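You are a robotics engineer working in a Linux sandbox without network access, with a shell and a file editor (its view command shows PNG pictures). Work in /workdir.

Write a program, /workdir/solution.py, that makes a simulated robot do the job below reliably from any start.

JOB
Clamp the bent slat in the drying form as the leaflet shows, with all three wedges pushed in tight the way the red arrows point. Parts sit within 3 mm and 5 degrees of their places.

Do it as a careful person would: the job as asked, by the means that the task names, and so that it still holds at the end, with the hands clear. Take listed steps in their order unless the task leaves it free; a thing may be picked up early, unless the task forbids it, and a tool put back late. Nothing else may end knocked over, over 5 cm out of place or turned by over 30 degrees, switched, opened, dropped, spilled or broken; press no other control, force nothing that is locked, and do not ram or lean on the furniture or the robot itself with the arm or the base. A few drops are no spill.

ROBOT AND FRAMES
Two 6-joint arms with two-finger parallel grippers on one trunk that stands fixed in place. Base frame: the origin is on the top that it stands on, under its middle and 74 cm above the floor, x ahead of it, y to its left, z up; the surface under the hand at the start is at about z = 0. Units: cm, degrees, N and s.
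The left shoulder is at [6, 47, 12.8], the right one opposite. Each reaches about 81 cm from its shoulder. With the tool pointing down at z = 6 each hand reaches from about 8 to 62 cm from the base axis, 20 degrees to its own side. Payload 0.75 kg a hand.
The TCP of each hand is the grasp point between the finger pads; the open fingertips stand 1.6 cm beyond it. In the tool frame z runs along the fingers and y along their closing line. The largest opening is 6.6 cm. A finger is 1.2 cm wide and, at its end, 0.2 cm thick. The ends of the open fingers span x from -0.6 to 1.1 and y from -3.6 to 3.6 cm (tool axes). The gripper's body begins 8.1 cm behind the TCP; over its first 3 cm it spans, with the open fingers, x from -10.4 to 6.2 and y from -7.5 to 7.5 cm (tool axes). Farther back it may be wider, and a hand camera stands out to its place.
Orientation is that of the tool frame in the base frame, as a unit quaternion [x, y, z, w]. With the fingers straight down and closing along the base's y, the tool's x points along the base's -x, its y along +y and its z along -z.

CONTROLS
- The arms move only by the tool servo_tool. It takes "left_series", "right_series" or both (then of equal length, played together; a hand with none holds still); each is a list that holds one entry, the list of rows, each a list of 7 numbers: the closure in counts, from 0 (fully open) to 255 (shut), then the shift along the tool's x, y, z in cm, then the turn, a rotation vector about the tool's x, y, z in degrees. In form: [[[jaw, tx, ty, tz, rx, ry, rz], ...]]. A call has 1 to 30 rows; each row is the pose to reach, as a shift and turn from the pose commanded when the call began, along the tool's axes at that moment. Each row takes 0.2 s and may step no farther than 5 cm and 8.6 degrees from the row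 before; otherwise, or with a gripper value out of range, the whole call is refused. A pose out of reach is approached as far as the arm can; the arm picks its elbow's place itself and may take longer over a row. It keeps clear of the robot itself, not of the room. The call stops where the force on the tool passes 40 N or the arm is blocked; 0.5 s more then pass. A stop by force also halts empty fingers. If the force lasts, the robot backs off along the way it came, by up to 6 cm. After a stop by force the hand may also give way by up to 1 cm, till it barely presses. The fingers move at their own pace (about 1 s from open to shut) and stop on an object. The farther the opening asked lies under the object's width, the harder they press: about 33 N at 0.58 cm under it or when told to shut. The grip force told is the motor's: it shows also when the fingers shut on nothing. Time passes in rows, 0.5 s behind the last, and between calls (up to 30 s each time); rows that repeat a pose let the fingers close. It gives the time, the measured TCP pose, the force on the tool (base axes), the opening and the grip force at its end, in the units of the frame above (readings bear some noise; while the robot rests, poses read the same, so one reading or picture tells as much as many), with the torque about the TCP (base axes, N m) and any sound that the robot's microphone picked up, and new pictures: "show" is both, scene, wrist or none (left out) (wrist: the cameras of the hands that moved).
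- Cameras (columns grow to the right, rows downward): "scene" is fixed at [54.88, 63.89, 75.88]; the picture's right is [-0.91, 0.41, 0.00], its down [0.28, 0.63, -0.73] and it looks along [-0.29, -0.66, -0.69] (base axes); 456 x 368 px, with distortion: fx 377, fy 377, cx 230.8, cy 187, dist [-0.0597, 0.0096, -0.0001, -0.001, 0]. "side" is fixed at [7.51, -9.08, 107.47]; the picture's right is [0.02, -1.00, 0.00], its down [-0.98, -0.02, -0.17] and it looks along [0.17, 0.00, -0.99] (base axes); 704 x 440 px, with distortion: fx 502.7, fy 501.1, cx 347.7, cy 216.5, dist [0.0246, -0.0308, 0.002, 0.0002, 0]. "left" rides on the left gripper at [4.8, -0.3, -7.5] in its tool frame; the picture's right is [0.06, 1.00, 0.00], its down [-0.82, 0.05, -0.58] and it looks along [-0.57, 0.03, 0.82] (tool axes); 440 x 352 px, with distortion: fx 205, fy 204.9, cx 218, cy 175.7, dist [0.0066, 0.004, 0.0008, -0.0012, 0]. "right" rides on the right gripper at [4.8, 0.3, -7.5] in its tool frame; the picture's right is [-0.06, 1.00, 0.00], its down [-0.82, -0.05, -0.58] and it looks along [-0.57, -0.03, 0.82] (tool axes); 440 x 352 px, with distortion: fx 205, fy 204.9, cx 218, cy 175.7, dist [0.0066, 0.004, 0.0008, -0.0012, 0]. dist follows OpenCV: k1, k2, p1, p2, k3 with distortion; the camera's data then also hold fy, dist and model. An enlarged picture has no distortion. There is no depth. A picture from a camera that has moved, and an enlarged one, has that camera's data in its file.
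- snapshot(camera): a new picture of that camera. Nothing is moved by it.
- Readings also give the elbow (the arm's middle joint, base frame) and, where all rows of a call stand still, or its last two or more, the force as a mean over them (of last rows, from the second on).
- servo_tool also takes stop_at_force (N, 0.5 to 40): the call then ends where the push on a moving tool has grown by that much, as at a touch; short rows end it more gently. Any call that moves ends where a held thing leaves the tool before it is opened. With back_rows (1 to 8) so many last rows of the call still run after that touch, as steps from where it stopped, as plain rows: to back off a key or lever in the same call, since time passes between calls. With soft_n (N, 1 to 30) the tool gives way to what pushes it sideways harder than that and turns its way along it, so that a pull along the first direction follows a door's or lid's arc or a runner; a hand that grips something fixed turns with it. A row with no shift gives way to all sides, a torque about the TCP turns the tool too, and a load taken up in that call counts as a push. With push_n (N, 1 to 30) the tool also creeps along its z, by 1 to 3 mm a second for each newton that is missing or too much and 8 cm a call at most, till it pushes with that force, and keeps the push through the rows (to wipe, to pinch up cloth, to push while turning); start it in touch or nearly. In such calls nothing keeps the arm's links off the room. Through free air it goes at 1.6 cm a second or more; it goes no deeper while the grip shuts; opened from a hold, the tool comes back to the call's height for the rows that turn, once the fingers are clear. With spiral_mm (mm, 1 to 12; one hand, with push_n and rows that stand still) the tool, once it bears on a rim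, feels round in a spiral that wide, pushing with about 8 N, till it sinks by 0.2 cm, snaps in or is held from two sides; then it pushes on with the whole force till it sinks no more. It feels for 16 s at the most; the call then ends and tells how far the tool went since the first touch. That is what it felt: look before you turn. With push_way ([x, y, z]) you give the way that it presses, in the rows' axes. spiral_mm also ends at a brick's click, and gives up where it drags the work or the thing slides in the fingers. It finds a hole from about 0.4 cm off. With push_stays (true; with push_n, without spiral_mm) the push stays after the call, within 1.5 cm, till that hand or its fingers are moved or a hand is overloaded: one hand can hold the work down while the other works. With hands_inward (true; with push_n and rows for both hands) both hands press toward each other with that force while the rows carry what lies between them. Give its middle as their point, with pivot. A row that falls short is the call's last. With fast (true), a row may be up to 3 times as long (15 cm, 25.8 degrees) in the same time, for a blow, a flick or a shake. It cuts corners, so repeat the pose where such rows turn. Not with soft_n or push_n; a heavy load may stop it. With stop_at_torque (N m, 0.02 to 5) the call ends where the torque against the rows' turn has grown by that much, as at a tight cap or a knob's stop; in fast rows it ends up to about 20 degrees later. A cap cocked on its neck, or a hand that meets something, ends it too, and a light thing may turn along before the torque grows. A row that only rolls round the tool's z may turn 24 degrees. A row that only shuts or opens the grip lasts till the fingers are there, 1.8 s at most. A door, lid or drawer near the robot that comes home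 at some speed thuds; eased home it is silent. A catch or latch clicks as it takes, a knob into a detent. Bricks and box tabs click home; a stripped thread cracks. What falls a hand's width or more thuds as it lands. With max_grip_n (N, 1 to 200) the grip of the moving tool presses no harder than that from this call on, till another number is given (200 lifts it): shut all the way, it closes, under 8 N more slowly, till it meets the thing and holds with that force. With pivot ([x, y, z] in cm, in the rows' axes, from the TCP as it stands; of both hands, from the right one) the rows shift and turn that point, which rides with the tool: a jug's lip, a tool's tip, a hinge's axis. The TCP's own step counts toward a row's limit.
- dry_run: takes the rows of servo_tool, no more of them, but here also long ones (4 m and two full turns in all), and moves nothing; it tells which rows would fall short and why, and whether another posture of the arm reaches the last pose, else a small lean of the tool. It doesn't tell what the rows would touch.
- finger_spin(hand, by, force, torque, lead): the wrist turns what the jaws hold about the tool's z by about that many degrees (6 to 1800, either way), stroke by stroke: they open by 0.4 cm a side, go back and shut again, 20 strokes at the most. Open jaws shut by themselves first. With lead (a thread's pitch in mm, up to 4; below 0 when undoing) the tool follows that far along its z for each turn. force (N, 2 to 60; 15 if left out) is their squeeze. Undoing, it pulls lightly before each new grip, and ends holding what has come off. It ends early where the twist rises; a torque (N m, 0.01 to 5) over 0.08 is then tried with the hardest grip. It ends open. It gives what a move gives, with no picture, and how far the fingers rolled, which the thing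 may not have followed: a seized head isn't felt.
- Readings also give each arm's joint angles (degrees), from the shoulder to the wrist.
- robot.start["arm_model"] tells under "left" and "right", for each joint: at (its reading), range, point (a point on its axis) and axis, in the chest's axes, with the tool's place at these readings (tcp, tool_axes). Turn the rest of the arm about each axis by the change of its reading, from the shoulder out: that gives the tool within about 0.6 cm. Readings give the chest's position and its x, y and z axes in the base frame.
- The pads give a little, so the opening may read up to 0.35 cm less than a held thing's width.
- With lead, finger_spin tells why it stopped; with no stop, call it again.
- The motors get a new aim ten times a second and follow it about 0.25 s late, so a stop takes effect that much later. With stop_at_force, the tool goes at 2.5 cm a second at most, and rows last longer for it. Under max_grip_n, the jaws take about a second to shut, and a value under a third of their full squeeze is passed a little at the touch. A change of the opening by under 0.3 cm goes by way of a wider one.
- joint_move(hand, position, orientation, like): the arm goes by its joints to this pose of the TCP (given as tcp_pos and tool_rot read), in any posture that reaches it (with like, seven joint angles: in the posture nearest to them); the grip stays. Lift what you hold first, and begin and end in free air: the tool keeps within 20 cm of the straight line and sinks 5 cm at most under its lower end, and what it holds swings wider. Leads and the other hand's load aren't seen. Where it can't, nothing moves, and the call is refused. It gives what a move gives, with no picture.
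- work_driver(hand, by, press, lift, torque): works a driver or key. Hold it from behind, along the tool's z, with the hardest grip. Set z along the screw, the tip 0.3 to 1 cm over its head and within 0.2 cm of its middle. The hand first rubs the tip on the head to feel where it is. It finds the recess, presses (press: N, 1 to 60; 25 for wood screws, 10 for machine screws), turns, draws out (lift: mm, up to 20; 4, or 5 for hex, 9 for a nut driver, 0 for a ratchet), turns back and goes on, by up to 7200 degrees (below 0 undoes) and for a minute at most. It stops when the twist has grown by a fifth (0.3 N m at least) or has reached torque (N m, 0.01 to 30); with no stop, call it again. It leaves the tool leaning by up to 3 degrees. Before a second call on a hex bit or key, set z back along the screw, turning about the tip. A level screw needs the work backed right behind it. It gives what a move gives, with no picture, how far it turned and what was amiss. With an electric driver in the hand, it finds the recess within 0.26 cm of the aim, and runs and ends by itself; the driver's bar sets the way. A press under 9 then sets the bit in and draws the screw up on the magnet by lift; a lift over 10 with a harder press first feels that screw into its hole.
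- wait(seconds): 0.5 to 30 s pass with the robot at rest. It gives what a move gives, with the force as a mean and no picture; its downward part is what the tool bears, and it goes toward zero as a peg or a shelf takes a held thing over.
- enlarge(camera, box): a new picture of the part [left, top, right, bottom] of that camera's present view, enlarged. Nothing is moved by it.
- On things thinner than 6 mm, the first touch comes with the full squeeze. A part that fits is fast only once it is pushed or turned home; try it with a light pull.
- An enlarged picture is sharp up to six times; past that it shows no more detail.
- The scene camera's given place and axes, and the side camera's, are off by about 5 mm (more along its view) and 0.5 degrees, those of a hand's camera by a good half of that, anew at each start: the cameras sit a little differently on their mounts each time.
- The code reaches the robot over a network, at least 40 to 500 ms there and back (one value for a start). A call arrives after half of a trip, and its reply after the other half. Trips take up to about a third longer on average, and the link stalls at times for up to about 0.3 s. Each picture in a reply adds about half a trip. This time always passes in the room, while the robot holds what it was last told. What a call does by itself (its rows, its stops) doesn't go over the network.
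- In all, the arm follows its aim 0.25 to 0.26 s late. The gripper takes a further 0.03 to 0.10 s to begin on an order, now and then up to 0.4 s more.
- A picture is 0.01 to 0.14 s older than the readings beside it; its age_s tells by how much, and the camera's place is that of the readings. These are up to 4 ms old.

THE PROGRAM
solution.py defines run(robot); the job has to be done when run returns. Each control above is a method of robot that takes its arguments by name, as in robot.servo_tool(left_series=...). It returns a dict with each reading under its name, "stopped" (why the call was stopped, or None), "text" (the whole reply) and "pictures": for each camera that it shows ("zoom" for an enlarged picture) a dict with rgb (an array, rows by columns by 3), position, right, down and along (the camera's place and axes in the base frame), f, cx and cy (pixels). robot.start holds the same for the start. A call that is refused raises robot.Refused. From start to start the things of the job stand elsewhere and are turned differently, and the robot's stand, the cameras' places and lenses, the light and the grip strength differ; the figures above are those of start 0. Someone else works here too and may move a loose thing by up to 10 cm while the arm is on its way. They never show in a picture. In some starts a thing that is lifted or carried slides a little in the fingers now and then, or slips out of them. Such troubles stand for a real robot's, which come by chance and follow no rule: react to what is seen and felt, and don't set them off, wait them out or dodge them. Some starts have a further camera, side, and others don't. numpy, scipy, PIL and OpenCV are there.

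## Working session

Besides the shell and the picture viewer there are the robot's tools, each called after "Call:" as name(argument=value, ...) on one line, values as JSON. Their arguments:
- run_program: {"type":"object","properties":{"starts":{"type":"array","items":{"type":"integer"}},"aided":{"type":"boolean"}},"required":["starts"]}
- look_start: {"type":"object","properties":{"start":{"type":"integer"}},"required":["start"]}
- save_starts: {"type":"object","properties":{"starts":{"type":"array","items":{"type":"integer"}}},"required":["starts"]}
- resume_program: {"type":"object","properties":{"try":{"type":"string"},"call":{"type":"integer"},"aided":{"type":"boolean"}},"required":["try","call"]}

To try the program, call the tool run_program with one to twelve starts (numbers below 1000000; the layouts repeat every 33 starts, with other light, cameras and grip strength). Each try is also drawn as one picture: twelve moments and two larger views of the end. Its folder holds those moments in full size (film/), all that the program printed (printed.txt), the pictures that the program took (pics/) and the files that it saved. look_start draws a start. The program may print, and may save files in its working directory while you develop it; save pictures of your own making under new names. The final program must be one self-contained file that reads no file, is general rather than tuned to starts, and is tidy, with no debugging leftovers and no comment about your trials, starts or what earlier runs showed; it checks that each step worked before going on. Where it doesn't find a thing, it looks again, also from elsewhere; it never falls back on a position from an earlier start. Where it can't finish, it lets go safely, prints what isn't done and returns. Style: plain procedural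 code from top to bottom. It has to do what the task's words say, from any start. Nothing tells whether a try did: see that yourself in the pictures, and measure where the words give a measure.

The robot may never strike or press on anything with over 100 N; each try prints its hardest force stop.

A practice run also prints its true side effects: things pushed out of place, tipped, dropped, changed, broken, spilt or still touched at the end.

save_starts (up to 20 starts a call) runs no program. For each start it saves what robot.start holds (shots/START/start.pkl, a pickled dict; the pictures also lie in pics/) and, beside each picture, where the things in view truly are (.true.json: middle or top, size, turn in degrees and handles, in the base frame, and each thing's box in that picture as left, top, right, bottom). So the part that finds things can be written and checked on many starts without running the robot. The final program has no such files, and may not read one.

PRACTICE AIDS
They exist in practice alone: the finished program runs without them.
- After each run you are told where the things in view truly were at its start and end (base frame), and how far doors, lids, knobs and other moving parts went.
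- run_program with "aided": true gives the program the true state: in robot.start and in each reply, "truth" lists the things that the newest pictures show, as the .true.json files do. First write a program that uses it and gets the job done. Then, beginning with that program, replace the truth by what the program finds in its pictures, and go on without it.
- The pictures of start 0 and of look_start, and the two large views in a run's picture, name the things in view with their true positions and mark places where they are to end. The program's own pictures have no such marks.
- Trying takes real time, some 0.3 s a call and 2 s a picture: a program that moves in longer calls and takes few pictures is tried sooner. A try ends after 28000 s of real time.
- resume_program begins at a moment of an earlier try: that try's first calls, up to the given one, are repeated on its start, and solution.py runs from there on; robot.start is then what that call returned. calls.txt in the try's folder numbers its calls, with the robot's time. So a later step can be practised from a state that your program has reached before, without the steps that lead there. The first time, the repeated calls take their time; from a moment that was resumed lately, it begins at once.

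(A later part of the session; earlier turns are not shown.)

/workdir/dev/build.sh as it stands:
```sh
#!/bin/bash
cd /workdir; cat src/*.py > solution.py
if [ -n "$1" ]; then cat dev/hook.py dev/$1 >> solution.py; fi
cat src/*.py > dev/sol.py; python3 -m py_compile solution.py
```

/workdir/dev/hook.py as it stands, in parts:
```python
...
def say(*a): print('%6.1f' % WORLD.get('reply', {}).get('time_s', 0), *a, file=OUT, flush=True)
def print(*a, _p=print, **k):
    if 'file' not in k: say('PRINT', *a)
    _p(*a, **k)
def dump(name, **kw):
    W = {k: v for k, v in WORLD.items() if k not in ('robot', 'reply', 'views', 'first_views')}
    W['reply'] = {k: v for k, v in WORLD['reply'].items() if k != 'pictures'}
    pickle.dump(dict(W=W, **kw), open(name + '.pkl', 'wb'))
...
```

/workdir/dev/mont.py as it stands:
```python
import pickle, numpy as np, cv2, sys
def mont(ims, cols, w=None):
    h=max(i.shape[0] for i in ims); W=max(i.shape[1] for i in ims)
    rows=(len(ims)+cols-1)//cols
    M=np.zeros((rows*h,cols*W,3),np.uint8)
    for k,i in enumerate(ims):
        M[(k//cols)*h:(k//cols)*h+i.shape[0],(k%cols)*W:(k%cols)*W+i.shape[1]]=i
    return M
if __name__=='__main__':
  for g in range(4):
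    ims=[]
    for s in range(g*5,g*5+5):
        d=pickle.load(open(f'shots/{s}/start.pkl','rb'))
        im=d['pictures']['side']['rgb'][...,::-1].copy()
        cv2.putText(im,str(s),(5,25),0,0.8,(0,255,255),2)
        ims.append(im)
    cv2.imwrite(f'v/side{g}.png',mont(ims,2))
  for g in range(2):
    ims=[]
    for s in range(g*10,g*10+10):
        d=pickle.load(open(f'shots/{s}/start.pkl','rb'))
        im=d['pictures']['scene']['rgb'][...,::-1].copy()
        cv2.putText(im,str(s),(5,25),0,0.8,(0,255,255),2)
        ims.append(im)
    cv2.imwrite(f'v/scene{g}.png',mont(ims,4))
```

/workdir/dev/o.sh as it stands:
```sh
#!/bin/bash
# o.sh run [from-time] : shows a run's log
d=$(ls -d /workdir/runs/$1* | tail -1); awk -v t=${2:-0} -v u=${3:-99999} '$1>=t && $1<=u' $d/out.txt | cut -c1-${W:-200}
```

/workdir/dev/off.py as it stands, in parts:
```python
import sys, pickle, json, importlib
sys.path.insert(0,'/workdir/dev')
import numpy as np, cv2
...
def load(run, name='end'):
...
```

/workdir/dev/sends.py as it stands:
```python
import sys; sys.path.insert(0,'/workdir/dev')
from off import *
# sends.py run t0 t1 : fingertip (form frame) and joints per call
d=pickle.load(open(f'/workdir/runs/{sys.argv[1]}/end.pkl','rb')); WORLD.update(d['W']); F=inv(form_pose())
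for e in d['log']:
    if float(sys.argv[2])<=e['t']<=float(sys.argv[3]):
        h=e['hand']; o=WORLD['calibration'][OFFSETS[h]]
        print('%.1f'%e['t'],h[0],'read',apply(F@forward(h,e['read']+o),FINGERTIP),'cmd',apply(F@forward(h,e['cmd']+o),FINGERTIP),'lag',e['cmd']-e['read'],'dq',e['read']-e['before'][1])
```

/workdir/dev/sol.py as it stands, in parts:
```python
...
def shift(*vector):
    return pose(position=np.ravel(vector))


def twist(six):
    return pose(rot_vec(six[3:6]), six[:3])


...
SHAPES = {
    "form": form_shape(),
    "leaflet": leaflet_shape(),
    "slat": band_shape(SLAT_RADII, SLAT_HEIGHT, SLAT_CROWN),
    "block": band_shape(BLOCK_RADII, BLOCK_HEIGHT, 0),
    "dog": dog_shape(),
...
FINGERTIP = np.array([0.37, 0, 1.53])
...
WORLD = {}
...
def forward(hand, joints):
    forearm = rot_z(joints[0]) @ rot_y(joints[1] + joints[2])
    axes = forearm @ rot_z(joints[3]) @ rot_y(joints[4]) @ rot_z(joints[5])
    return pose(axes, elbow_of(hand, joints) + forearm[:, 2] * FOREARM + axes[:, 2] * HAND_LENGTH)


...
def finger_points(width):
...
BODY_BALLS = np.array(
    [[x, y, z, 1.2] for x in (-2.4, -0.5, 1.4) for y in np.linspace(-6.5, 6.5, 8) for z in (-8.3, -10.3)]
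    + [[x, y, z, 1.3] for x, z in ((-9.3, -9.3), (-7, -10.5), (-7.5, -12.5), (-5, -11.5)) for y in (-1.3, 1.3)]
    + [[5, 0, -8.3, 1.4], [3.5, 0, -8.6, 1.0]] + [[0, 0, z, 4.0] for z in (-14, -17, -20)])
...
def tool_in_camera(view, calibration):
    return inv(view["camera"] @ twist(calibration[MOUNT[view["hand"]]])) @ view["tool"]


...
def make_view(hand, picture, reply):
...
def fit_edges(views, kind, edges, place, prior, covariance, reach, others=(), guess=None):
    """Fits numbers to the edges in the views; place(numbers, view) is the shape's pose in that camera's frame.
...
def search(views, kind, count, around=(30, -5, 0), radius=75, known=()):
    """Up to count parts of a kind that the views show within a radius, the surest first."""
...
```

```bash
cd /workdir && cat > dev/dryfit.py <<'E'
import sys; sys.path.insert(0,'/workdir/dev')
from off import *
import re, collections
D=pickle.load(open('/workdir/runs/024_start0/dry.pkl','rb'))
print(collections.Counter(re.sub(r'[-\d.]+','#',t)[:110] for g,t,p in D).most_common(12))
rows=[]
for g,t,pole in D:
    if t.startswith('every'): rows.append((g,0,pole))
    else:
        m=re.match(r'right hand would fall short: row 4 \(row 4: the arm would meet the robot.s body; short by ([\d.]+) cm',t)
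        if m: rows.append((g,float(m[1]),pole))
print(len(rows))
pickle.dump(rows,open('/workdir/dev/dryrows.pkl','wb'))
WORLD.update(calibration=np.zeros(28),wall=np.inf)
for pole in (False,True):
    R=[r for r in rows if r[2]==pole]
    bad=np.array([r[1]>0 for r in R]); print('pole',pole,len(R),bad.sum())
    c=np.array([0,0]) if pole else np.array([6,-47])
    rad=np.array([norm(r[0][:2,3]-c) for r in R]); z=np.array([r[0][2,3] for r in R])
    for lo in np.arange(7,22,1.5):
        print('%.1f'%lo,[ '%d/%d'%((bad&m).sum(),m.sum()) for m in [(rad>=lo)&(rad<lo+1.5)&(z>=a)&(z<b) for a,b in ((0,4),(4,6.5),(6.5,9),(9,15),(15,26))]])
E
python3 dev/dryfit.py
```

```text
[('every row is in reach', 832), ("right hand would fall short: row # (row #: the arm would meet the robot's body; short by # cm and # degrees; n", 343), ('right hand would fall short: row #, # (row #: joint # at its end (# is at the shoulder); short by # cm and # d', 118), ("right hand would fall short: row #, # (row #: the arm would meet the robot's body; short by # cm and # degrees", 6), ("right hand would fall short: row # (row #: the arm would meet the robot's body; short by # cm and # degrees; a", 1)]
1176
pole False 897 291
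7.0 ['0/0', '0/0', '0/0', '0/0', '0/0']
8.5 ['0/0', '0/0', '0/0', '0/0', '0/0']
10.0 ['12/12', '22/22', '16/16', '4/7', '1/13']
11.5 ['17/18', '22/22', '34/34', '6/15', '0/26']
13.0 ['21/22', '21/23', '27/34', '0/14', '0/21']
14.5 ['13/20', '16/25', '14/34', '1/19', '0/20']
16.0 ['12/20', '9/25', '2/36', '0/16', '0/27']
17.5 ['6/22', '5/26', '0/24', '1/18', '0/13']
19.0 ['2/25', '1/25', '0/37', '0/16', '0/17']
20.5 ['5/34', '0/30', '1/31', '0/15', '0/23']
pole True 279 53
7.0 ['4/6', '4/4', '3/9', '4/5', '3/5']
8.5 ['5/8', '1/6', '3/7', '2/4', '2/7']
10.0 ['4/7', '2/9', '6/11', '1/3', '0/1']
11.5 ['0/5', '0/2', '1/4', '2/6', '0/4']
13.0 ['0/4', '0/11', '0/9', '0/2', '0/5']
14.5 ['0/7', '3/8', '0/11', '0/4', '0/4']
16.0 ['0/11', '1/5', '0/4', '1/6', '0/4']
17.5 ['0/9', '1/13', '0/10', '0/6', '0/7']
19.0 ['0/6', '0/5', '0/7', '0/3', '0/5']
20.5 ['0/0', '0/0', '0/0', '0/0', '0/0']
```

```bash
cd /workdir && cat > dev/dryfit2.py <<'E'
import sys; sys.path.insert(0,'/workdir/dev')
from off import *
from scipy.optimize import differential_evolution, minimize
rows=pickle.load(open('/workdir/dev/dryrows.pkl','rb'))
WORLD.update(calibration=np.zeros(28),wall=np.inf)
for pole in (False,True):
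    R=[r for r in rows if r[2]==pole]
    T=np.array([r[0] for r in R]); bad=np.array([r[1]>0 for r in R]); sh=np.array([r[1] for r in R])
    c=np.array([0,0]) if pole else np.array([6,-47])
    def pts(P): return np.einsum('nij,mj->nmi',T[:,:3,:3],P)+T[:,None,:3,3]
    # present model
    def room(P):
        g=[]
        for x,y,radius,top in [(0,0,5.8,9.0),(-2,0,4.5,80.0),(6,-47,10.3,2.0),(6,-47,6.8,16.0)]:
            g.append(np.maximum(np.hypot(P[...,0]-x,P[...,1]-y)-radius,P[...,2]-top))
        return np.min(g,0)
    body=(room(pts(BODY_BALLS[:,:3]))-BODY_BALLS[:,3]).min(1); fing=room(pts(finger_points(3.3))).min(1)
    for name,g in (('body',body),('fing',fing)):
        print(pole,name,'bad pct',np.percentile(g[bad],[50,80,90,97,100]),'good pct',np.percentile(g[~bad],[0,3,10,20,50]))
    S=np.linspace(0,1,7)[:,None]
    def gap(p):
        segs=[(np.array([p[0],0,p[1]])*(1-S)+np.array([p[2],0,p[3]])*S,p[4]),
              (np.array([p[5],-p[6],p[7]])*(1-S)+np.array([p[5],p[6],p[7]])*S,p[8]),
              (np.array([[p[9],0,p[10]]]),p[11])]
        out=[]
        for P,r in segs:
            Q=pts(P); h=np.hypot(Q[...,0]-c[0]-p[13],Q[...,1]-c[1]); v=np.maximum(Q[...,2]-p[12],0)
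            out.append((np.hypot(h,v)-r).min(1))
        return np.min(out,0)
    def loss(p): 
        g=gap(p); return np.mean(np.log1p(np.exp(np.clip(np.where(bad,g,-g)*3,-30,8))))
    res=differential_evolution(loss,[(-3,3),(-6,3),(-3,3),(-20,-5),(5,20),(-3,3),(0,9),(-12,0),(5,20),(-12,8),(-14,-4),(5,20),(-5,60 if pole else 16),(-5,3)],maxiter=120,popsize=8,seed=0,tol=1e-4)
    g=gap(res.x); print(res.x,res.fun,'wrong',((g<0)!=bad).sum(),'bad max',np.sort(g[bad])[-6:],'good min',np.sort(g[~bad])[:6])
E
time python3 dev/dryfit2.py
```

```text
False body bad pct [-0.22  2.01  3.28  4.81  7.16] good pct [-2.98 -0.1   1.85  3.23  5.71]
False fing bad pct [1.59 2.9  3.4  4.11 6.29] good pct [-0.73  1.56  3.01  3.9   5.74]
[ -0.5   -1.03  -2.25  -9.67  14.9    0.34   3.98  -5.65  15.15  -5.66 -14.    15.82   3.15   0.05] 0.11509106694873372 wrong 42 bad max [0.81 0.82 0.86 1.05 1.1  1.25] good min [-1.02 -1.01 -1.   -0.79 -0.7  -0.66]
True body bad pct [-4.02 -2.08 -1.19 -0.08  2.31] good pct [-5.26 -2.89 -1.62  0.08  3.42]
True fing bad pct [-0.12  1.93  2.73  5.46  6.31] good pct [-1.69 -0.74  0.53  2.07  5.64]
[  0.67  -0.27  -0.94  -5.7    7.47   1.3    5.67 -12.     5.    -6.62 -13.87   5.5   31.42  -1.61] 0.1687635471773504 wrong 18 bad max [0.39 0.42 0.48 0.96 1.06 1.92] good min [-3.46 -1.28 -0.61 -0.35 -0.33 -0.12]
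real	3m34.998s
user	3m40.875s
sys	0m0.210s
```

```bash
cd /workdir && W=200 dev/o.sh 022_start13 | grep "PRINT\|feel\|settle" | head -60
```

```text
 134.1     feel right beyond 0 left [-0.02  0.1   0.13] F [0.9, 1.3, 1.5]
 153.6     feel right beyond 0.25 left [0.07 0.11 0.1 ] F [0.7, -0.8, 10.9]
 173.1     settle right left 0.17 [ 0.15 -0.03  0.14] in 0.0 s
 180.8     feel right beyond 0 left [0.01 0.02 0.08] F [0.9, 0.9, 1.7]
 221.1     feel left beyond 0 left [ 0.12 -0.01 -0.11] F [0.8, -0.9, 2.1]
 239.7     feel left beyond 0.25 left [ 0.13 -0.05  0.16] F [0.7, 1.4, 4.2]
 264.1     feel left beyond 0 left [ 0.01 -0.04  0.13] F [0.0, -0.5, 2.8]
 310.6     feel right beyond 0 left [0.05 0.1  0.  ] F [0.6, -0.3, 2.0]
 334.0     feel right beyond 0 left [ 0.05  0.04 -0.01] F [0.3, 0.3, 2.1]
 363.3     feel right beyond 0 left [ 0.04  0.09 -0.05] F [0.6, 1.3, 2.3]
 376.0     settle right left 0.18 [ 0.12 -0.12 -0.17] in 0.0 s
 382.9     feel right beyond 0 left [0.1  0.35 0.78] F [0.7, -0.6, 11.5]
 385.3     settle right left 0.23 [-0.18  0.14  0.  ] in 0.0 s
 386.6     settle right left 0.32 [-0.14  0.24  0.26] in 0.0 s
 388.1     settle right left 0.24 [-0.2   0.12 -0.  ] in 0.0 s
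 392.4     feel right beyond 0 left [-0.04  0.27  0.77] F [-2.7, -0.8, 15.5]
 394.7     settle right left 0.26 [ 0.17 -0.15 -0.23] in 0.0 s
 396.0     settle right left 0.22 [ 0.13 -0.14  0.22] in 0.0 s
 397.5     settle right left 0.18 [ 0.14 -0.07 -0.16] in 0.0 s
 401.8     feel right beyond 0 left [0.22 0.12 0.77] F [0.5, -0.4, 13.3]
 405.7     settle right left 0.23 [ 0.2  -0.07  0.05] in 0.0 s
 406.9     settle right left 0.28 [ 0.18 -0.14  0.31] in 0.0 s
 412.6     feel right beyond 0 left [0.3  0.11 0.73] F [1.2, -2.0, 9.0]
 415.1     settle right left 0.39 [-0.3   0.25  0.04] in 0.0 s
 416.6     settle right left 0.26 [-0.15  0.14  0.28] in 0.0 s
 418.1     settle right left 0.16 [-0.13  0.06 -0.13] in 0.0 s
 422.4     feel right beyond 0 left [0.06 0.29 0.74] F [0.6, 1.7, 9.1]
 422.4 PRINT trouble: the dog's pin doesn't go into its hole
 437.7     feel right beyond 0.25 left [ 0.04 -0.   -0.09] F [-0.3, -0.4, 6.3]
 494.5     feel right beyond 0 left [-0.03 -0.1   0.14] F [0.3, -0.2, 2.7]
 515.3     feel right beyond 0 left [ 0.05 -0.03  0.13] F [1.6, 0.6, 2.0]
 542.0     feel right beyond 0 left [ 0.03  0.18 -0.02] F [0.4, 1.1, 2.6]
 564.5     feel right beyond 0 left [ 0.08 -0.08 -0.03] F [-0.8, -0.1, 1.8]
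 590.4     feel right beyond 0 left [-0.05 -0.11 -0.09] F [0.6, 0.1, 2.1]
 611.6     feel right beyond 0 left [0.1  0.06 2.33] F [0.8, 0.9, 1.2]
 611.6 PRINT trouble: the wedge comes to rest too high
 629.1     feel right beyond 0.25 left [ 0.08 -0.04 -0.05] F [-1.3, -0.8, 8.1]
 695.0     feel right beyond 0 left [0.16 0.21 0.06] F [-0.2, -0.9, 1.0]
 721.2     feel right beyond 0 left [ 0.03 -0.01  0.17] F [0.4, 0.5, 1.8]
 726.6     feel right beyond 0.1 left [-0.1   0.24  0.17] F [0.3, 0.1, 1.2]
 759.8     feel left beyond 0 left [-0.07  0.02  0.19] F [-0.5, 0.0, 2.4]
 800.0     feel left beyond 0 left [-0.14  0.02 -0.12] F [-0.3, -0.8, 2.8]
 848.8     feel right beyond 0 left [-0.06  0.03  0.  ] F [1.3, 0.0, 2.7]
 885.9     feel right beyond 0 left [-0.02  0.08 -0.04] F [0.5, -1.1, 0.9]
 890.1     feel right beyond 0.1 left [0.07 0.2  0.16] F [0.2, -1.3, 4.7]
 920.4     feel right beyond 0 left [-0.07  0.08  0.07] F [0.2, 0.4, 2.0]
 953.2     settle right left 0.17 [-0.01  0.16  0.13] in 0.0 s
 958.7     feel right beyond 0 left [0.07 0.09 0.11] F [-0.4, 0.6, 1.4]
 994.5     feel right beyond 0 left [-0.    0.    0.01] F [0.1, 0.0, 2.2]
1024.1     feel right beyond 0 left [-0.06  0.04  0.05] F [0.4, -0.4, 2.3]
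1028.4     feel right beyond 0.1 left [-0.07  0.12  0.08] F [0.1, 1.1, 1.8]
1056.9     feel right beyond 0 left [-0.13 -0.04 -0.17] F [-0.1, 0.2, 2.2]
1096.8     feel right beyond 0 left [ 0.12  0.16 -0.1 ] F [-0.1, 0.3, 2.0]
1135.6     feel right beyond 0 left [0.04 0.02 0.02] F [1.3, -0.3, 2.4]
1231.8 PRINT the slat is clamped
```

```bash
cd /workdir && python3 dev/sends.py 022_start13 368 393 | cut -c1-190; echo;  python3 dev/sends.py 022_start13 606 612 | cut -c1-190; W=200 dev/o.sh 022_start13 360 383
```

```text
370.0 r read [-5.58  0.44 11.14] cmd [-5.32  0.57 11.88] lag [-0.13 -0.53 -0.43 -0.15 -0.08 -0.28] dq [-10.64  23.58 -39.36  12.52   7.55 -71.35]
372.3 r read [-5.57  0.34 11.05] cmd [-5.26  0.36 12.9 ] lag [-0.28 -1.96 -0.13 -0.05 -0.18  0.3 ] dq [-0.01 -0.94  1.83 -0.13 -2.03  0.02]
373.4 r read [-5.39  0.37  9.87] cmd [-5.22  0.33 10.18] lag [-0.26 -0.63  0.52  0.17 -0.74 -0.12] dq [-0.15  0.7   1.19 -0.05 -1.9   0.73]
376.0 r read [-5.36  0.15  8.95] cmd [-5.3   0.34 10.52] lag [ 0.17 -1.89  0.31 -0.37 -0.69  0.16] dq [-0.15 -0.01  1.85  0.02 -2.02 -0.89]
377.3 r read [-5.41  0.27  8.56] cmd [-5.43  0.44  9.67] lag [ 0.19 -1.19 -0.07 -0.27 -0.09  0.44] dq [ 0.27 -0.04  0.94 -0.45 -1.51  0.35]
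378.6 r read [-5.42  0.17  8.3 ] cmd [-5.52  0.41  8.73] lag [ 0.24 -0.31 -0.26 -0.07 -0.02  0.56] dq [-0.04  0.09  0.36 -0.03 -0.28 -0.03]
379.7 r read [-5.59  0.34  7.82] cmd [-5.55  0.55  8.17] lag [ 0.04 -0.15 -0.37  0.07  0.   -0.08] dq [ 0.26  0.36  0.38 -0.02 -0.81  0.82]
380.8 r read [-5.59  0.43  7.42] cmd [-5.35  0.45  7.72] lag [-0.25 -0.27 -0.08  0.07 -0.17 -0.4 ] dq [ 0.05  0.38  0.18 -0.01 -0.57  0.04]
381.9 r read [-5.55  0.48  7.23] cmd [-5.35  0.46  7.27] lag [-0.23 -0.07  0.07  0.07 -0.27 -0.36] dq [-0.02  0.08  0.3  -0.01 -0.63 -0.03]
382.9 r read [-5.35  0.65  7.21] cmd [-5.35  0.46  6.82] lag [-0.13  0.24  0.3   0.11 -0.03 -0.3 ] dq [-0.1  -0.02  0.2  -0.05 -0.96 -0.05]
385.3 r read [-5.34  0.42  9.13] cmd [-4.93  0.69 11.25] lag [-0.28 -1.64 -1.16  0.02  0.56  0.05] dq [-0.18 -0.91 -2.51  0.23  4.3  -0.8 ]
386.6 r read [-5.31  0.52  8.88] cmd [-4.93  0.34  9.02] lag [-0.43 -0.15  0.   -0.09 -0.02 -0.13] dq [-0.05  0.35 -0.1   0.17 -0.21  0.04]
388.1 r read [-5.37  0.39  8.22] cmd [-4.77  0.08  8.37] lag [-0.62 -0.15 -0.03 -0.35  0.09 -0.01] dq [-0.04  0.26  0.85  0.08 -0.85 -0.35]
389.2 r read [-5.41  0.35  7.88] cmd [-4.57 -0.04  7.93] lag [-0.91 -0.01 -0.04 -0.33 -0.06 -0.44] dq [ 0.09  0.12  0.47 -0.2  -0.53  0.73]
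390.3 r read [-5.39  0.38  7.27] cmd [-4.58 -0.03  7.48] lag [-0.95 -0.31  0.15 -0.15 -0.17 -0.72] dq [ 0.04  0.56  0.28 -0.16 -0.62  0.09]
391.4 r read [-5.3   0.46  7.18] cmd [-4.63 -0.01  7.02] lag [-0.91 -0.13  0.54  0.02 -0.48 -0.65] dq [-0.05  0.1   0.06 -0.01 -0.41 -0.05]
392.4 r read [-5.2   0.57  7.2 ] cmd [-4.63 -0.01  6.58] lag [-0.85  0.33  0.61  0.   -0.33 -0.61] dq [-0.05 -0.17  0.37  0.01 -0.88 -0.03]

606.3 r read [-3.92  5.34  9.38] cmd [-3.6   5.49 11.27] lag [-0.11 -1.71 -0.24 -0.4  -0.28  0.38] dq [-0.08 -0.07  1.83 -0.02 -2.12  0.09]
607.2 r read [-3.85  5.4   9.41] cmd [-3.45  5.77 10.99] lag [-0.04 -0.81 -1.23 -0.59  0.36  0.44] dq [-0.03 -0.    0.03 -0.02 -0.29  0.07]
608.3 r read [-3.65  5.45  9.57] cmd [-3.45  5.88 10.61] lag [ 0.11 -0.4  -0.93 -0.39 -0.05  0.66] dq [-0.05  0.05 -0.35 -0.38  0.11 -0.16]
609.4 r read [-3.62  5.48  9.27] cmd [-3.71  5.7   9.81] lag [ 0.1  -0.42 -0.12  0.3  -0.22 -0.38] dq [ 0.11  0.23  0.25 -0.49 -0.55  1.03]
610.5 r read [-3.71  5.52  8.9 ] cmd [-3.68  5.7   9.46] lag [ 0.09 -0.56  0.17 -0.09 -0.67 -0.04] dq [-0.01  0.36  0.05  0.4  -0.11 -0.65]
611.6 r read [-3.72  5.5   8.66] cmd [-3.67  5.7   9.11] lag [ 0.09 -0.45  0.22 -0.14 -0.84  0.11] dq [-0.01  0.11  0.29  0.06 -0.39 -0.16]
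 363.3     feel right beyond 0 left [ 0.04  0.09 -0.05] F [0.6, 1.3, 2.3]
 366.7  pick dog True opening 2.27
 370.0    in hand v[48] share 0.59 n 32 change [ 0.06 -0.08  0.14  0.23  1.11 -0.38] opening 2.26
 370.0    form v[47] share 0.86 n 54 [ 0.12 -0.18 -0.08 -0.07  0.01 -0.17]
 373.4    in hand v[50] share 0.77 n 43 change [-0.02  0.04  0.04 -0.34  0.48  0.34] opening 2.26
 373.4    form v[49] share 0.86 n 49 [ 0.15 -0.16 -0.08 -0.11  0.01 -0.15]
 376.0     settle right left 0.18 [ 0.12 -0.12 -0.17] in 0.0 s
 382.9     feel right beyond 0 left [0.1  0.35 0.78] F [0.7, -0.6, 11.5]
```

```bash
cd /workdir && grep -n " 38[0-3]\.\| 39[12]\.\| 37[39]\." runs/022_start13/calls.txt; cat dev/t_replay.py | head -30; cat > dev/t_peek.py <<'E'
def test(robot):
    for cam in ('right','scene'):
        r=robot.snapshot(camera=cam)
        say(cam,[(t['name'],t['centre'],t['tilt'],t['foot_top_z'],t['size']) for t in r['truth'] if t['name']=='bench dog'])
    p=robot.enlarge(camera='right',box=[140,110,300,240])
def run(robot):
    WORLD.update(reply=robot.start); test(robot)
E
dev/build.sh t_peek.py
```

```text
216:216 373.4 s servo_tool
217:217 373.6 s snapshot
218:218 373.8 s enlarge
222:222 379.7 s servo_tool
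223:223 380.8 s servo_tool
224:224 381.9 s servo_tool
225:225 382.9 s servo_tool
231:231 391.4 s servo_tool
232:232 392.4 s servo_tool
RUN, T0, T1, NAME = '020_start0', 243, 268.5, 'curved'
def job(robot):
    d = pickle.load(open(f'/workdir/runs/{RUN}/end.pkl', 'rb'))
    WORLD.update(d['W']); WORLD.update(robot=robot, reply=robot.start, held={})
    for e in d['log']:
        if T0 <= e['t'] <= T1:
            hand = e['hand']; arm = WORLD['arms'][hand]; arm['command'] = forward(hand, e['before'][0]); arm['jaw'] = 0
            r = send(hand, [forward(hand, q) for q in e['path']], show='both')
            say('tip', apply(inv(form_pose()) @ tool_pose(hand), FINGERTIP), r[hand + '_contact_force'], [(t['centre'], t['yaw'], t['tilt']) for t in r['truth'] if NAME in t['name']])
def run(robot): guarded(robot, job)
```

Call:
resume_program(try="022_start13", call=225, aided=true)

```text
start 13: the program ran to its end; ended at 380 s after 3 calls; force stops 0; side effects: df dog2 is still touched; picture: runs/025_start13/film.png
truly, at the start (base frame, cm): bent slat middle [18.9, 3.2, 2.6], turned -93.0 degrees; curved clamping block middle [31.8, 34.6, 1.5], turned -177.0 degrees; bench dog middle [47.8, -25.4, 3.8], turned 175.0 degrees; wedge middle [10.7, -25.8, 2.1], turned -136.0 degrees; bench dog middle [19.1, -14.7, 3.8], turned -177.0 degrees; wedge middle [30.8, -38.8, 2.1], turned 131.0 degrees; bench dog middle [14.0, -35.5, 3.8], turned 119.0 degrees; wedge middle [52.7, -31.1, 2.1], turned 80.0 degrees; round peg middle [47.0, 64.0, 2.3], turned -90.0 degrees; dog stand middle [35.0, -25.0, 1.3], turned -90.0 degrees; narrow slat middle [39.7, 64.7, 1.0], turned -3.0 degrees; wide splat middle [31.2, 64.7, 1.0], turned -1.0 degrees; peg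 stand middle [47.0, 66.5, 0.9], turned -90.0 degrees; round peg middle [47.0, 69.0, 2.3], turned -90.0 degrees; narrow slat middle [22.5, 64.7, 1.0], turned 2.0 degrees
truly, at the end (base frame, cm): bent slat middle [36.5, -1.3, 5.4], turned -90.0 degrees; curved clamping block middle [35.0, -1.4, 4.3], turned -90.0 degrees; bench dog middle [31.1, 9.9, 4.6], turned 146.0 degrees; wedge middle [10.7, -25.8, 2.1], turned -136.0 degrees; bench dog middle [29.3, -1.2, 4.6], turned -129.0 degrees; wedge middle [30.8, -38.8, 2.1], turned 131.0 degrees; bench dog middle [14.0, -35.5, 3.8], turned 119.0 degrees; wedge middle [52.7, -31.1, 2.1], turned 80.0 degrees; dog stand middle [35.0, -25.0, 1.3], turned -90.0 degrees; leaflet middle [60.2, 2.1, 13.3], turned -91.0 degrees; wide splat middle [31.2, 64.7, 1.0], turned -1.0 degrees; narrow slat middle [22.5, 64.7, 1.0], turned 2.0 degrees; narrow slat middle [39.7, 64.7, 1.0], turned -3.0 degrees; round peg middle [47.0, 64.0, 2.3], turned -90.0 degrees; peg stand middle [47.0, 66.5, 0.9], turned -90.0 degrees; round peg middle [47.0, 69.0, 2.3], turned -90.0 degrees
```

```bash
cd /workdir && cat dev/fits.py; python3 dev/fits.py 022_start13 46 48 50 2>&1 | tail -3; W=200 dev/o.sh 022_start13 350 364
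```

```text
import sys; sys.path.insert(0,'/workdir/dev')
from off import *
# fits.py run view ids...  : overlays the last fit of each kind in these views
d=pickle.load(open(f'/workdir/runs/{sys.argv[1]}/end.pkl','rb')); WORLD.update(d['W']); ims=[]
for k in map(int,sys.argv[2:]):
    hand,pic,rep=d['views'][k]; v=make_view(hand,pic,rep); v['id']=k
    f=v['focal']; M=np.array([[f[0],0,pic['cx']],[0,f[1],pic['cy']],[0,0,1]]); v['rgb']=cv2.undistort(pic['rgb'],M,np.array(pic.get('dist',np.zeros(5)),float))
    v['rgb']=np.uint8(255*(v['rgb']/255.)**0.75); sc=1.2; im=bgr(v,sc); last={}
    for kind,pl,share,n in d['fits']:
        for i,placed in pl:
            if i==k: last[kind]=placed
    for kind,placed in last.items():
        e=visible_edges(v,placed,SHAPES[kind]['edges'],kind,())
        if len(e):
            for u in project(v,apply(placed,e[:,:3])): cv2.circle(im,tuple(np.int32((u+0.5)*sc*16-8)),9,(255,120,0) if kind=='form' else (0,255,0),-1,cv2.LINE_AA,4)
    ims.append(im)
cv2.imwrite('/workdir/v/a.png',mont(ims,3))
 352.2    lies dog True v[44] share 0.98 n 61 change [-0.17 -0.1  -0.08  0.01  0.12 -0.24]
 356.4    lies dog True v[46] share 1.00 n 63 change [-0.01 -0.05 -0.01  0.05  0.1  -0.25]
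 363.3     feel right beyond 0 left [ 0.04  0.09 -0.05] F [0.6, 1.3, 2.3]
```

View /workdir/v/a.png

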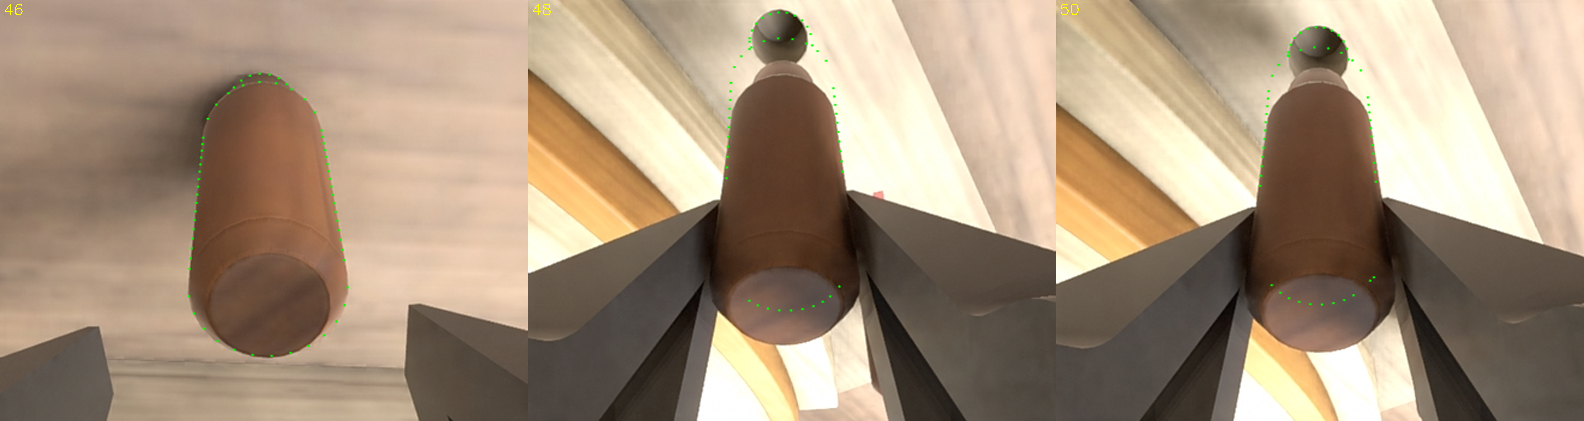

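```bash
cd /workdir && cat dev/inhand.py; cat > dev/inhand2.py <<'E'
import sys; sys.path.insert(0,'/workdir/dev')
from off import *
d=pickle.load(open(f'/workdir/runs/{sys.argv[1]}/end.pkl','rb')); WORLD.update(d['W']); ims=[]
for k in map(int,sys.argv[3:]):
    hand,pic,rep=d['views'][k]; v=make_view(hand,pic,rep); v['id']=k; kind=sys.argv[2]
    first=[placed for kd,pl,share,n in d['fits'] for i,placed in pl if i==k and kd==kind][0]
    C=tool_in_camera(v,WORLD['calibration']); start=inv(C)@first; tip=shift(FINGERTIP)
    print('gravity in tool',-v['tool'][2,:3],'start',start[:3,3],start[:3,2])
    res=[]
    for x,z,a in itertools.product((-1.2,-.6,0,.6,1.2),(-.8,0,.8,1.6),(-10,0,10)):
        f=fit_edges([v],kind,SHAPES[kind]['edges'],lambda t,s:C@tip@twist(t)@inv(tip)@start,np.r_[x,0,z,0,a,0],np.diag(np.square([0.3,0.06,0.3,2,4,2])),0.45)
        res.append(f)
    for f in sorted(res,key=lambda f:-f[2]*f[3]**.5)[:6]: print(k,f[0],'%.2f'%f[2],f[3])
E
python3 dev/inhand2.py 022_start13 dog 48 50
```

```text
import sys; sys.path.insert(0,'/workdir/dev')
from off import *
import time
# inhand.py run view... : multi-start in-hand fits
d,vs=load(sys.argv[1])
for k in map(int,sys.argv[2:]):
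    v=vs[k]; kind,pl,share,n=[f for f in d['fits'] if f[0]!='form' and f[1][0][0]==k][-1]
    start=inv(tool_in_camera(v,WORLD['calibration']))@pl[0][1]; tip=shift(FINGERTIP)
    g=min(GRIPS[kind],key=lambda g:norm(untwist(g['pose']@start)*[1,1,1,.1,.1,.1])); start=inv(g['pose'])
    down=-v['tool'][2,:3]; print(k,kind,share,n)
    for slide,pitch in itertools.product((0,0.7,1.4),(0,-7,7)):
        t=time.time(); guess=np.r_[slide*down,0,pitch,0]
        r=fit_edges([v],kind,SHAPES[kind]['edges'],lambda trial,seen: tool_in_camera(seen,WORLD['calibration'])@tip@twist(trial)@inv(tip)@start,guess,np.diag(np.square([0.3,0.06,0.3,2,4,2])),0.4)
        print('  ',slide,pitch,r[0],'%.2f'%r[2],r[3],np.sqrt(np.diag(r[1])),'%.2fs'%(time.time()-t))
gravity in tool [ 0.2  -0.03  0.98] start [ 0.83 -0.08  2.68] [-0.23  0.01 -0.97]
48 [-0.13 -0.01  0.23  0.06  1.67  0.22] 1.00 48
48 [-0.02 -0.01  0.03 -0.15  0.23  0.05] 1.00 47
48 [-0.05 -0.02  0.07 -0.16  0.66  0.15] 0.96 45
48 [-0.24 -0.02  0.39 -0.21  3.37 -0.25] 0.96 45
48 [ 0.39 -0.01  1.51  0.43 -8.08 -0.09] 0.88 44
48 [-0.05 -0.01  0.44  0.12 -0.18  0.19] 0.89 42
gravity in tool [ 0.22 -0.03  0.98] start [ 0.82 -0.04  2.72] [-0.23 -0.   -0.97]
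50 [-0.07 -0.    0.12  0.17  0.86  0.2 ] 1.00 49
50 [-0.    0.    0.01  0.07  0.04  0.1 ] 1.00 47
50 [ 0.1   0.01 -0.16  0.03 -1.25 -0.21] 1.00 47
50 [-0.13 -0.01  0.21 -0.06  1.63 -0.21] 1.00 46
50 [ 0.42  0.01  1.5   0.78 -8.44 -0.04] 0.90 44
50 [ 0.44  0.01  1.02  0.37 -7.78 -0.19] 0.90 43
```

```bash
cd /workdir && cat runs/025_start13/out.txt | cut -c1-600; ls runs/025_start13/pics; python3 - <<'E'
import sys; sys.path.insert(0,'dev')
import cv2,glob
from mont import mont
fs=sorted(glob.glob('runs/025_start13/pics/*.png'))
cv2.imwrite('v/a.png',mont([cv2.resize(cv2.imread(f),(528,422)) for f in fs][-3:],3))
E
```

```text
 378.9 right [('bench dog', [31.1, 9.9, 4.6], 0, [0.8, 8.4], [2.4, 2.4, 7.6]), ('bench dog', [29.3, -1.2, 4.6], 1, [0.8, 8.4], [2.4, 2.4, 7.6]), ('bench dog', [14.0, -35.5, 3.8], 0, [0.0, 7.6], [2.4, 2.4, 7.6])]
 378.9 scene [('bench dog', [31.1, 9.9, 4.6], 0, [0.8, 8.4], [2.4, 2.4, 7.6]), ('bench dog', [29.3, -1.2, 4.6], 1, [0.8, 8.4], [2.4, 2.4, 7.6]), ('bench dog', [14.0, -35.5, 3.8], 0, [0.0, 7.6], [2.4, 2.4, 7.6])]
261_right.json
261_right.png
262_scene.json
262_scene.png
263_zoom.json
263_zoom.png
```

View /workdir/v/a.png

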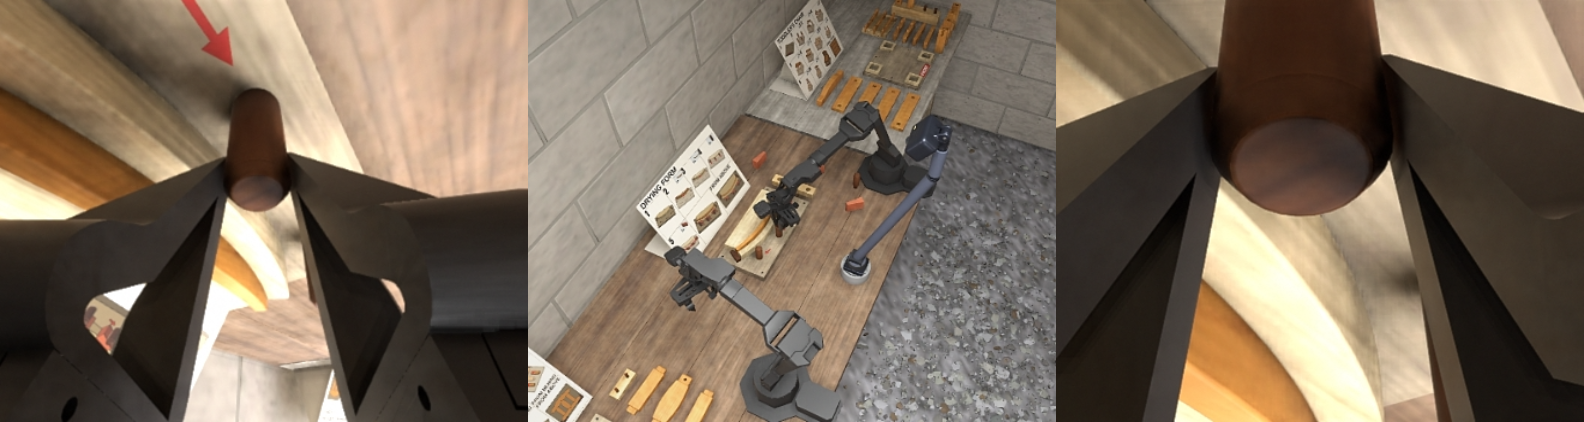

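```bash
cd /workdir && cat > dev/tmp.py <<'E'
import sys; sys.path.insert(0,'/workdir/dev')
from off import *
d=pickle.load(open('/workdir/runs/022_start13/end.pkl','rb')); WORLD.update(d['W'])
hand,pic,rep=d['views'][50]; v50=make_view(hand,pic,rep)
first=[placed for kd,pl,share,n in d['fits'] for i,placed in pl if i==50 and kd=='dog'][0]
C=tool_in_camera(v50,WORLD['calibration']); start=inv(C)@first; tip=shift(FINGERTIP)
j=json.load(open('/workdir/runs/025_start13/pics/263_zoom.json')); j0=json.load(open('/workdir/runs/025_start13/pics/261_right.json'))
e=[e for e in d['log'] if abs(e['t']-382.9)<0.1][0]; T=forward('right',e['read'])
rep=dict(rep); rep['right_tcp_pos']=T[:3,3]; rep['right_tool_rot']=Rotation.from_matrix(T[:3,:3]).as_quat()
for name,jj in (('263_zoom',j),('261_right',j0)):
    p=dict(jj); p['rgb']=cv2.imread(f'/workdir/runs/025_start13/pics/{name}.png')[...,::-1].copy()
    v=make_view('right',p,rep); C=tool_in_camera(v,WORLD['calibration']); res=[]
    for s,a in itertools.product((0,.6,1.2,1.8),(0,-12,12)):
        f=fit_edges([v],'dog',SHAPES['dog']['edges'],lambda t,s:C@tip@twist(t)@inv(tip)@start,np.r_[-s*v['tool'][2,:3],0,a,0],np.diag(np.square([0.3,0.06,0.3,2,4,2])),0.45)
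        print(name,s,a,f[0],'%.2f'%f[2],f[3])
E
python3 dev/tmp.py; grep -h "in hand" runs/02[0-2]*/out.txt | awk '{print}' | sed 's/.*change//' | tr -d '[]' | awk '{ if ($3>0.35 || $3<-0.35) print }' | head -30
```

```text
263_zoom 0 0 [ 0.12 -0.04 -0.26  1.23  2.64 -0.47] 0.80 20
263_zoom 0 -12 [ 0.41 -0.05 -0.22  1.46 -6.9  -0.35] 0.79 23
263_zoom 0 12 [-0.07 -0.04 -0.16  1.02 12.25 -0.48] 0.76 19
263_zoom 0.6 0 [ 0.43 -0.07  0.52  0.53  0.92 -0.33] 0.75 18
263_zoom 0.6 -12 [ 0.56 -0.06  0.48  1.06 -9.13 -0.21] 0.77 23
263_zoom 0.6 12 [ 0.33 -0.06  0.66  0.58 11.73 -0.32] 0.68 15
263_zoom 1.2 0 [ 0.66 -0.08  1.28 -0.17 -0.42 -0.12] 0.96 23
263_zoom 1.2 -12 [ 0.58 -0.08  1.06 -0.19 -9.19  0.01] 0.86 24
263_zoom 1.2 12 [ 0.53 -0.07  1.17  0.38 11.57 -0.28] 0.64 14
263_zoom 1.8 0 [ 0.63 -0.08  1.4  -0.13  1.54 -0.15] 1.00 24
263_zoom 1.8 -12 [ 0.52 -0.08  1.19 -0.52 -7.93  0.24] 0.81 22
263_zoom 1.8 12 [ 0.68 -0.08  1.62 -0.27 11.56 -0.1 ] 1.00 22
261_right 0 0 [ 0.03 -0.04 -0.24  1.17 10.31 -0.2 ] 0.65 32
261_right 0 -12 [ 0.27 -0.06 -0.27  0.66 -7.16 -0.22] 0.65 28
261_right 0 12 [-0.21 -0.05 -0.05  1.39 13.91 -0.44] 0.75 38
261_right 0.6 0 [ 0.45 -0.08  0.87  0.41  2.28 -0.6 ] 0.69 37
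261_right 0.6 -12 [  0.52  -0.06   0.44   2.33 -12.36  -0.4 ] 0.68 30
261_right 0.6 12 [-0.02 -0.06  0.39  1.2  10.34 -0.58] 0.69 35
261_right 1.2 0 [ 0.6  -0.09  1.39 -0.05 -0.81  0.02] 0.83 45
261_right 1.2 -12 [  0.56  -0.08   1.05   0.4  -10.99  -0.03] 0.73 35
261_right 1.2 12 [ 0.57 -0.09  1.58  0.6   3.77 -0.39] 0.86 48
261_right 1.8 0 [ 0.55 -0.1   1.49 -0.26 -0.23 -0.03] 0.84 46
261_right 1.8 -12 [ 0.5  -0.09  1.22 -0.27 -9.96  0.22] 0.63 31
261_right 1.8 12 [ 0.51 -0.1   1.71  0.35  4.87 -0.44] 0.80 45
  0.2  -0.02 -0.53 -0.25  9.59 -3.41 opening 2.24
 -0.12  0.    0.36  0.68  0.46 -0.66 opening 1.93
  0.44 -0.07  1.36 -0.1  -0.51 -0.35 opening 2.24
 -0.13 -0.06  0.8   0.1   0.93  0.15 opening 2.25
 -0.19  0.06  0.57  0.22  0.02 -0.52 opening 1.11
 -0.16 -0.01  0.55  0.4   0.43  0.03 opening 1.95
 -0.37  0.04  1.15  1.3  -2.31 -1.4  opening 1.11
```

```bash
cd /workdir && python3 - <<'E'
import re,glob,numpy as np
np.set_printoptions(precision=2,suppress=True)
A=[]
for f in glob.glob('runs/02[0-2]*/out.txt'):
    for l in open(f):
        m=re.search(r'feel \w+ beyond ([\d.]+) left \[(.*?)\] F \[(.*?)\]',l)
        if m: A.append((float(m[1]),float(m[2].split()[2]),float(m[3].split(',')[2])))
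A=np.array(A)
for b in (0,0.1,0.25):
    S=A[A[:,0]==b]; print(b,len(S),'left',np.percentile(S[:,1],[0,5,50,90,97,100]),'F',np.percentile(S[:,2],[0,5,50,90,97,100]))
S=A[(A[:,0]==0)]; print(S[S[:,2]>4.5]); print(S[(S[:,2]<=4.5)&(S[:,1]>0.35)])
E
W=200 dev/o.sh 022_start5 | grep -n "EXCESS\|PUSHED\|PRINT\|STEP wedge\|creep" | cut -c1-170 | sed -n 1,60p
```

```text
0 172 left [-0.29 -0.11  0.03  0.2   0.81  2.99] F [-3.3  1.   2.2  3.   3.5 15.5]
0.1 20 left [-0.11 -0.11  0.01  0.17  0.22  0.28] F [-1.2  -0.72  1.75  4.52  5.34  6.2 ]
0.25 19 left [-0.3  -0.23 -0.05  0.13  0.15  0.16] F [ 0.2   0.74  3.7   9.36 10.85 10.9 ]
[[ 0.    0.78 11.5 ]
 [ 0.    0.77 15.5 ]
 [ 0.    0.77 13.3 ]
 [ 0.    0.73  9.  ]
 [ 0.    0.74  9.1 ]]
[[ 0.    2.33  1.2 ]
 [ 0.    0.82  1.8 ]
 [ 0.    0.43  2.4 ]
 [ 0.    1.35  3.2 ]
 [ 0.    1.76  1.4 ]
 [ 0.    2.48  3.1 ]
 [ 0.    2.99 -3.3 ]]
25: 192.6  PUSHED slat from 0.00 to 2.05 went 1.639
26: 192.6   creep 0.20>0.27 0.20>0.00 0.20>-0.01 0.20>0.00
49: 276.7  PUSHED block from 0.00 to 3.32 went 2.894
50: 276.7   creep 0.20>0.10 0.20>0.16 0.20>0.07 0.20>-0.00 0.20>-0.01
107: 440.0 STEP wedge 0
130: 509.1  EXCESS 0 -1.752
133: 536.8  PUSHED wedge from 0.00 to 1.45 went 1.440
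134: 536.8   creep 0.20>0.19 0.20>0.19 0.16>0.17 0.06>0.06 0.03>0.03 0.03>0.01
143: 547.4  EXCESS 0 -0.212
146: 575.0  PUSHED wedge from 1.44 to 1.65 went 1.763
147: 575.0   creep 0.20>0.26 0.19>0.19 0.09>0.03 0.07>-0.00 0.07>0.09 0.03>0.01 0.03>0.00 0.03>0.01 0.03>0.13
156: 585.8  EXCESS 0 0.044
157: 585.8 STEP wedge 1
186: 674.0  EXCESS 1 -1.795
189: 700.7  PUSHED wedge from 0.00 to 1.49 went 1.495
190: 700.7   creep 0.20>0.13 0.20>0.26 0.09>0.09 0.05>0.01 0.04>0.07
199: 712.3  EXCESS 1 -0.163
201: 735.7  PUSHED wedge from 1.49 to 1.66 went 1.692
202: 735.7   creep 0.20>0.21 0.16>0.17 0.07>0.02 0.06>0.06 0.03>0.01 0.02>0.07
211: 746.8  EXCESS 1 0.005
212: 746.8 STEP wedge 2
233: 808.4  EXCESS 2 -1.766
236: 836.8  PUSHED wedge from 0.00 to 1.47 went 1.504
237: 836.8   creep 0.20>0.12 0.20>0.24 0.15>0.10 0.10>0.09 0.04>0.01 0.04>0.01 0.03>0.00 0.03>0.09
246: 847.5  EXCESS 2 -0.130
248: 872.5  PUSHED wedge from 1.50 to 1.63 went 1.625
249: 872.5   creep 0.20>0.16 0.20>0.17 0.20>0.20 0.11>0.10 0.05>0.01 0.05>0.07 0.02>0.01
258: 883.1  EXCESS 2 -0.056
260: 907.9  PUSHED wedge from 1.62 to 1.68 went 1.670
261: 907.9   creep 0.20>0.12 0.20>0.22 0.18>0.14 0.10>0.12 0.03>0.03 0.02>0.01 0.02>0.01
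270: 919.1  EXCESS 2 -0.055
272: 947.3  PUSHED wedge from 1.67 to 1.73 went 1.733
273: 947.3   creep 0.20>0.09 0.20>0.20 0.18>0.20 0.07>0.04 0.05>0.01 0.04>-0.01 0.05>0.04 0.03>0.01 0.03>0.02 0.02>0.04
282: 958.8  EXCESS 2 0.045
286: 982.6  PUSHED wedge from 0.00 to -0.25 went -0.221
287: 982.6   creep 0.20>0.15 0.14>0.07 0.10>0.11 0.04>0.01 0.04>0.10
296: 993.5  EXCESS 2 0.049
298:1017.1  PUSHED wedge from -0.22 to -0.17 went -0.094
299:1017.1   creep 0.20>0.13 0.20>0.30 0.14>0.18 0.04>0.01 0.04>0.14
308:1027.8  EXCESS 2 0.047
310:1053.4  PUSHED wedge from -0.09 to -0.05 went -0.035
311:1053.4   creep 0.20>0.16 0.20>0.05 0.20>0.20 0.16>0.11 0.10>0.03 0.08>0.16
312:1053.4 PRINT trouble: the wedge doesn't come to be tight
333:1078.2 STEP wedge 0
342:1091.0  EXCESS 0 0.045
343:1091.0 STEP wedge 1
352:1100.3  EXCESS 1 -0.000
353:1100.3 STEP wedge 2
362:1115.4  EXCESS 2 0.047
363:1122.8 PRINT the slat is clamped
```

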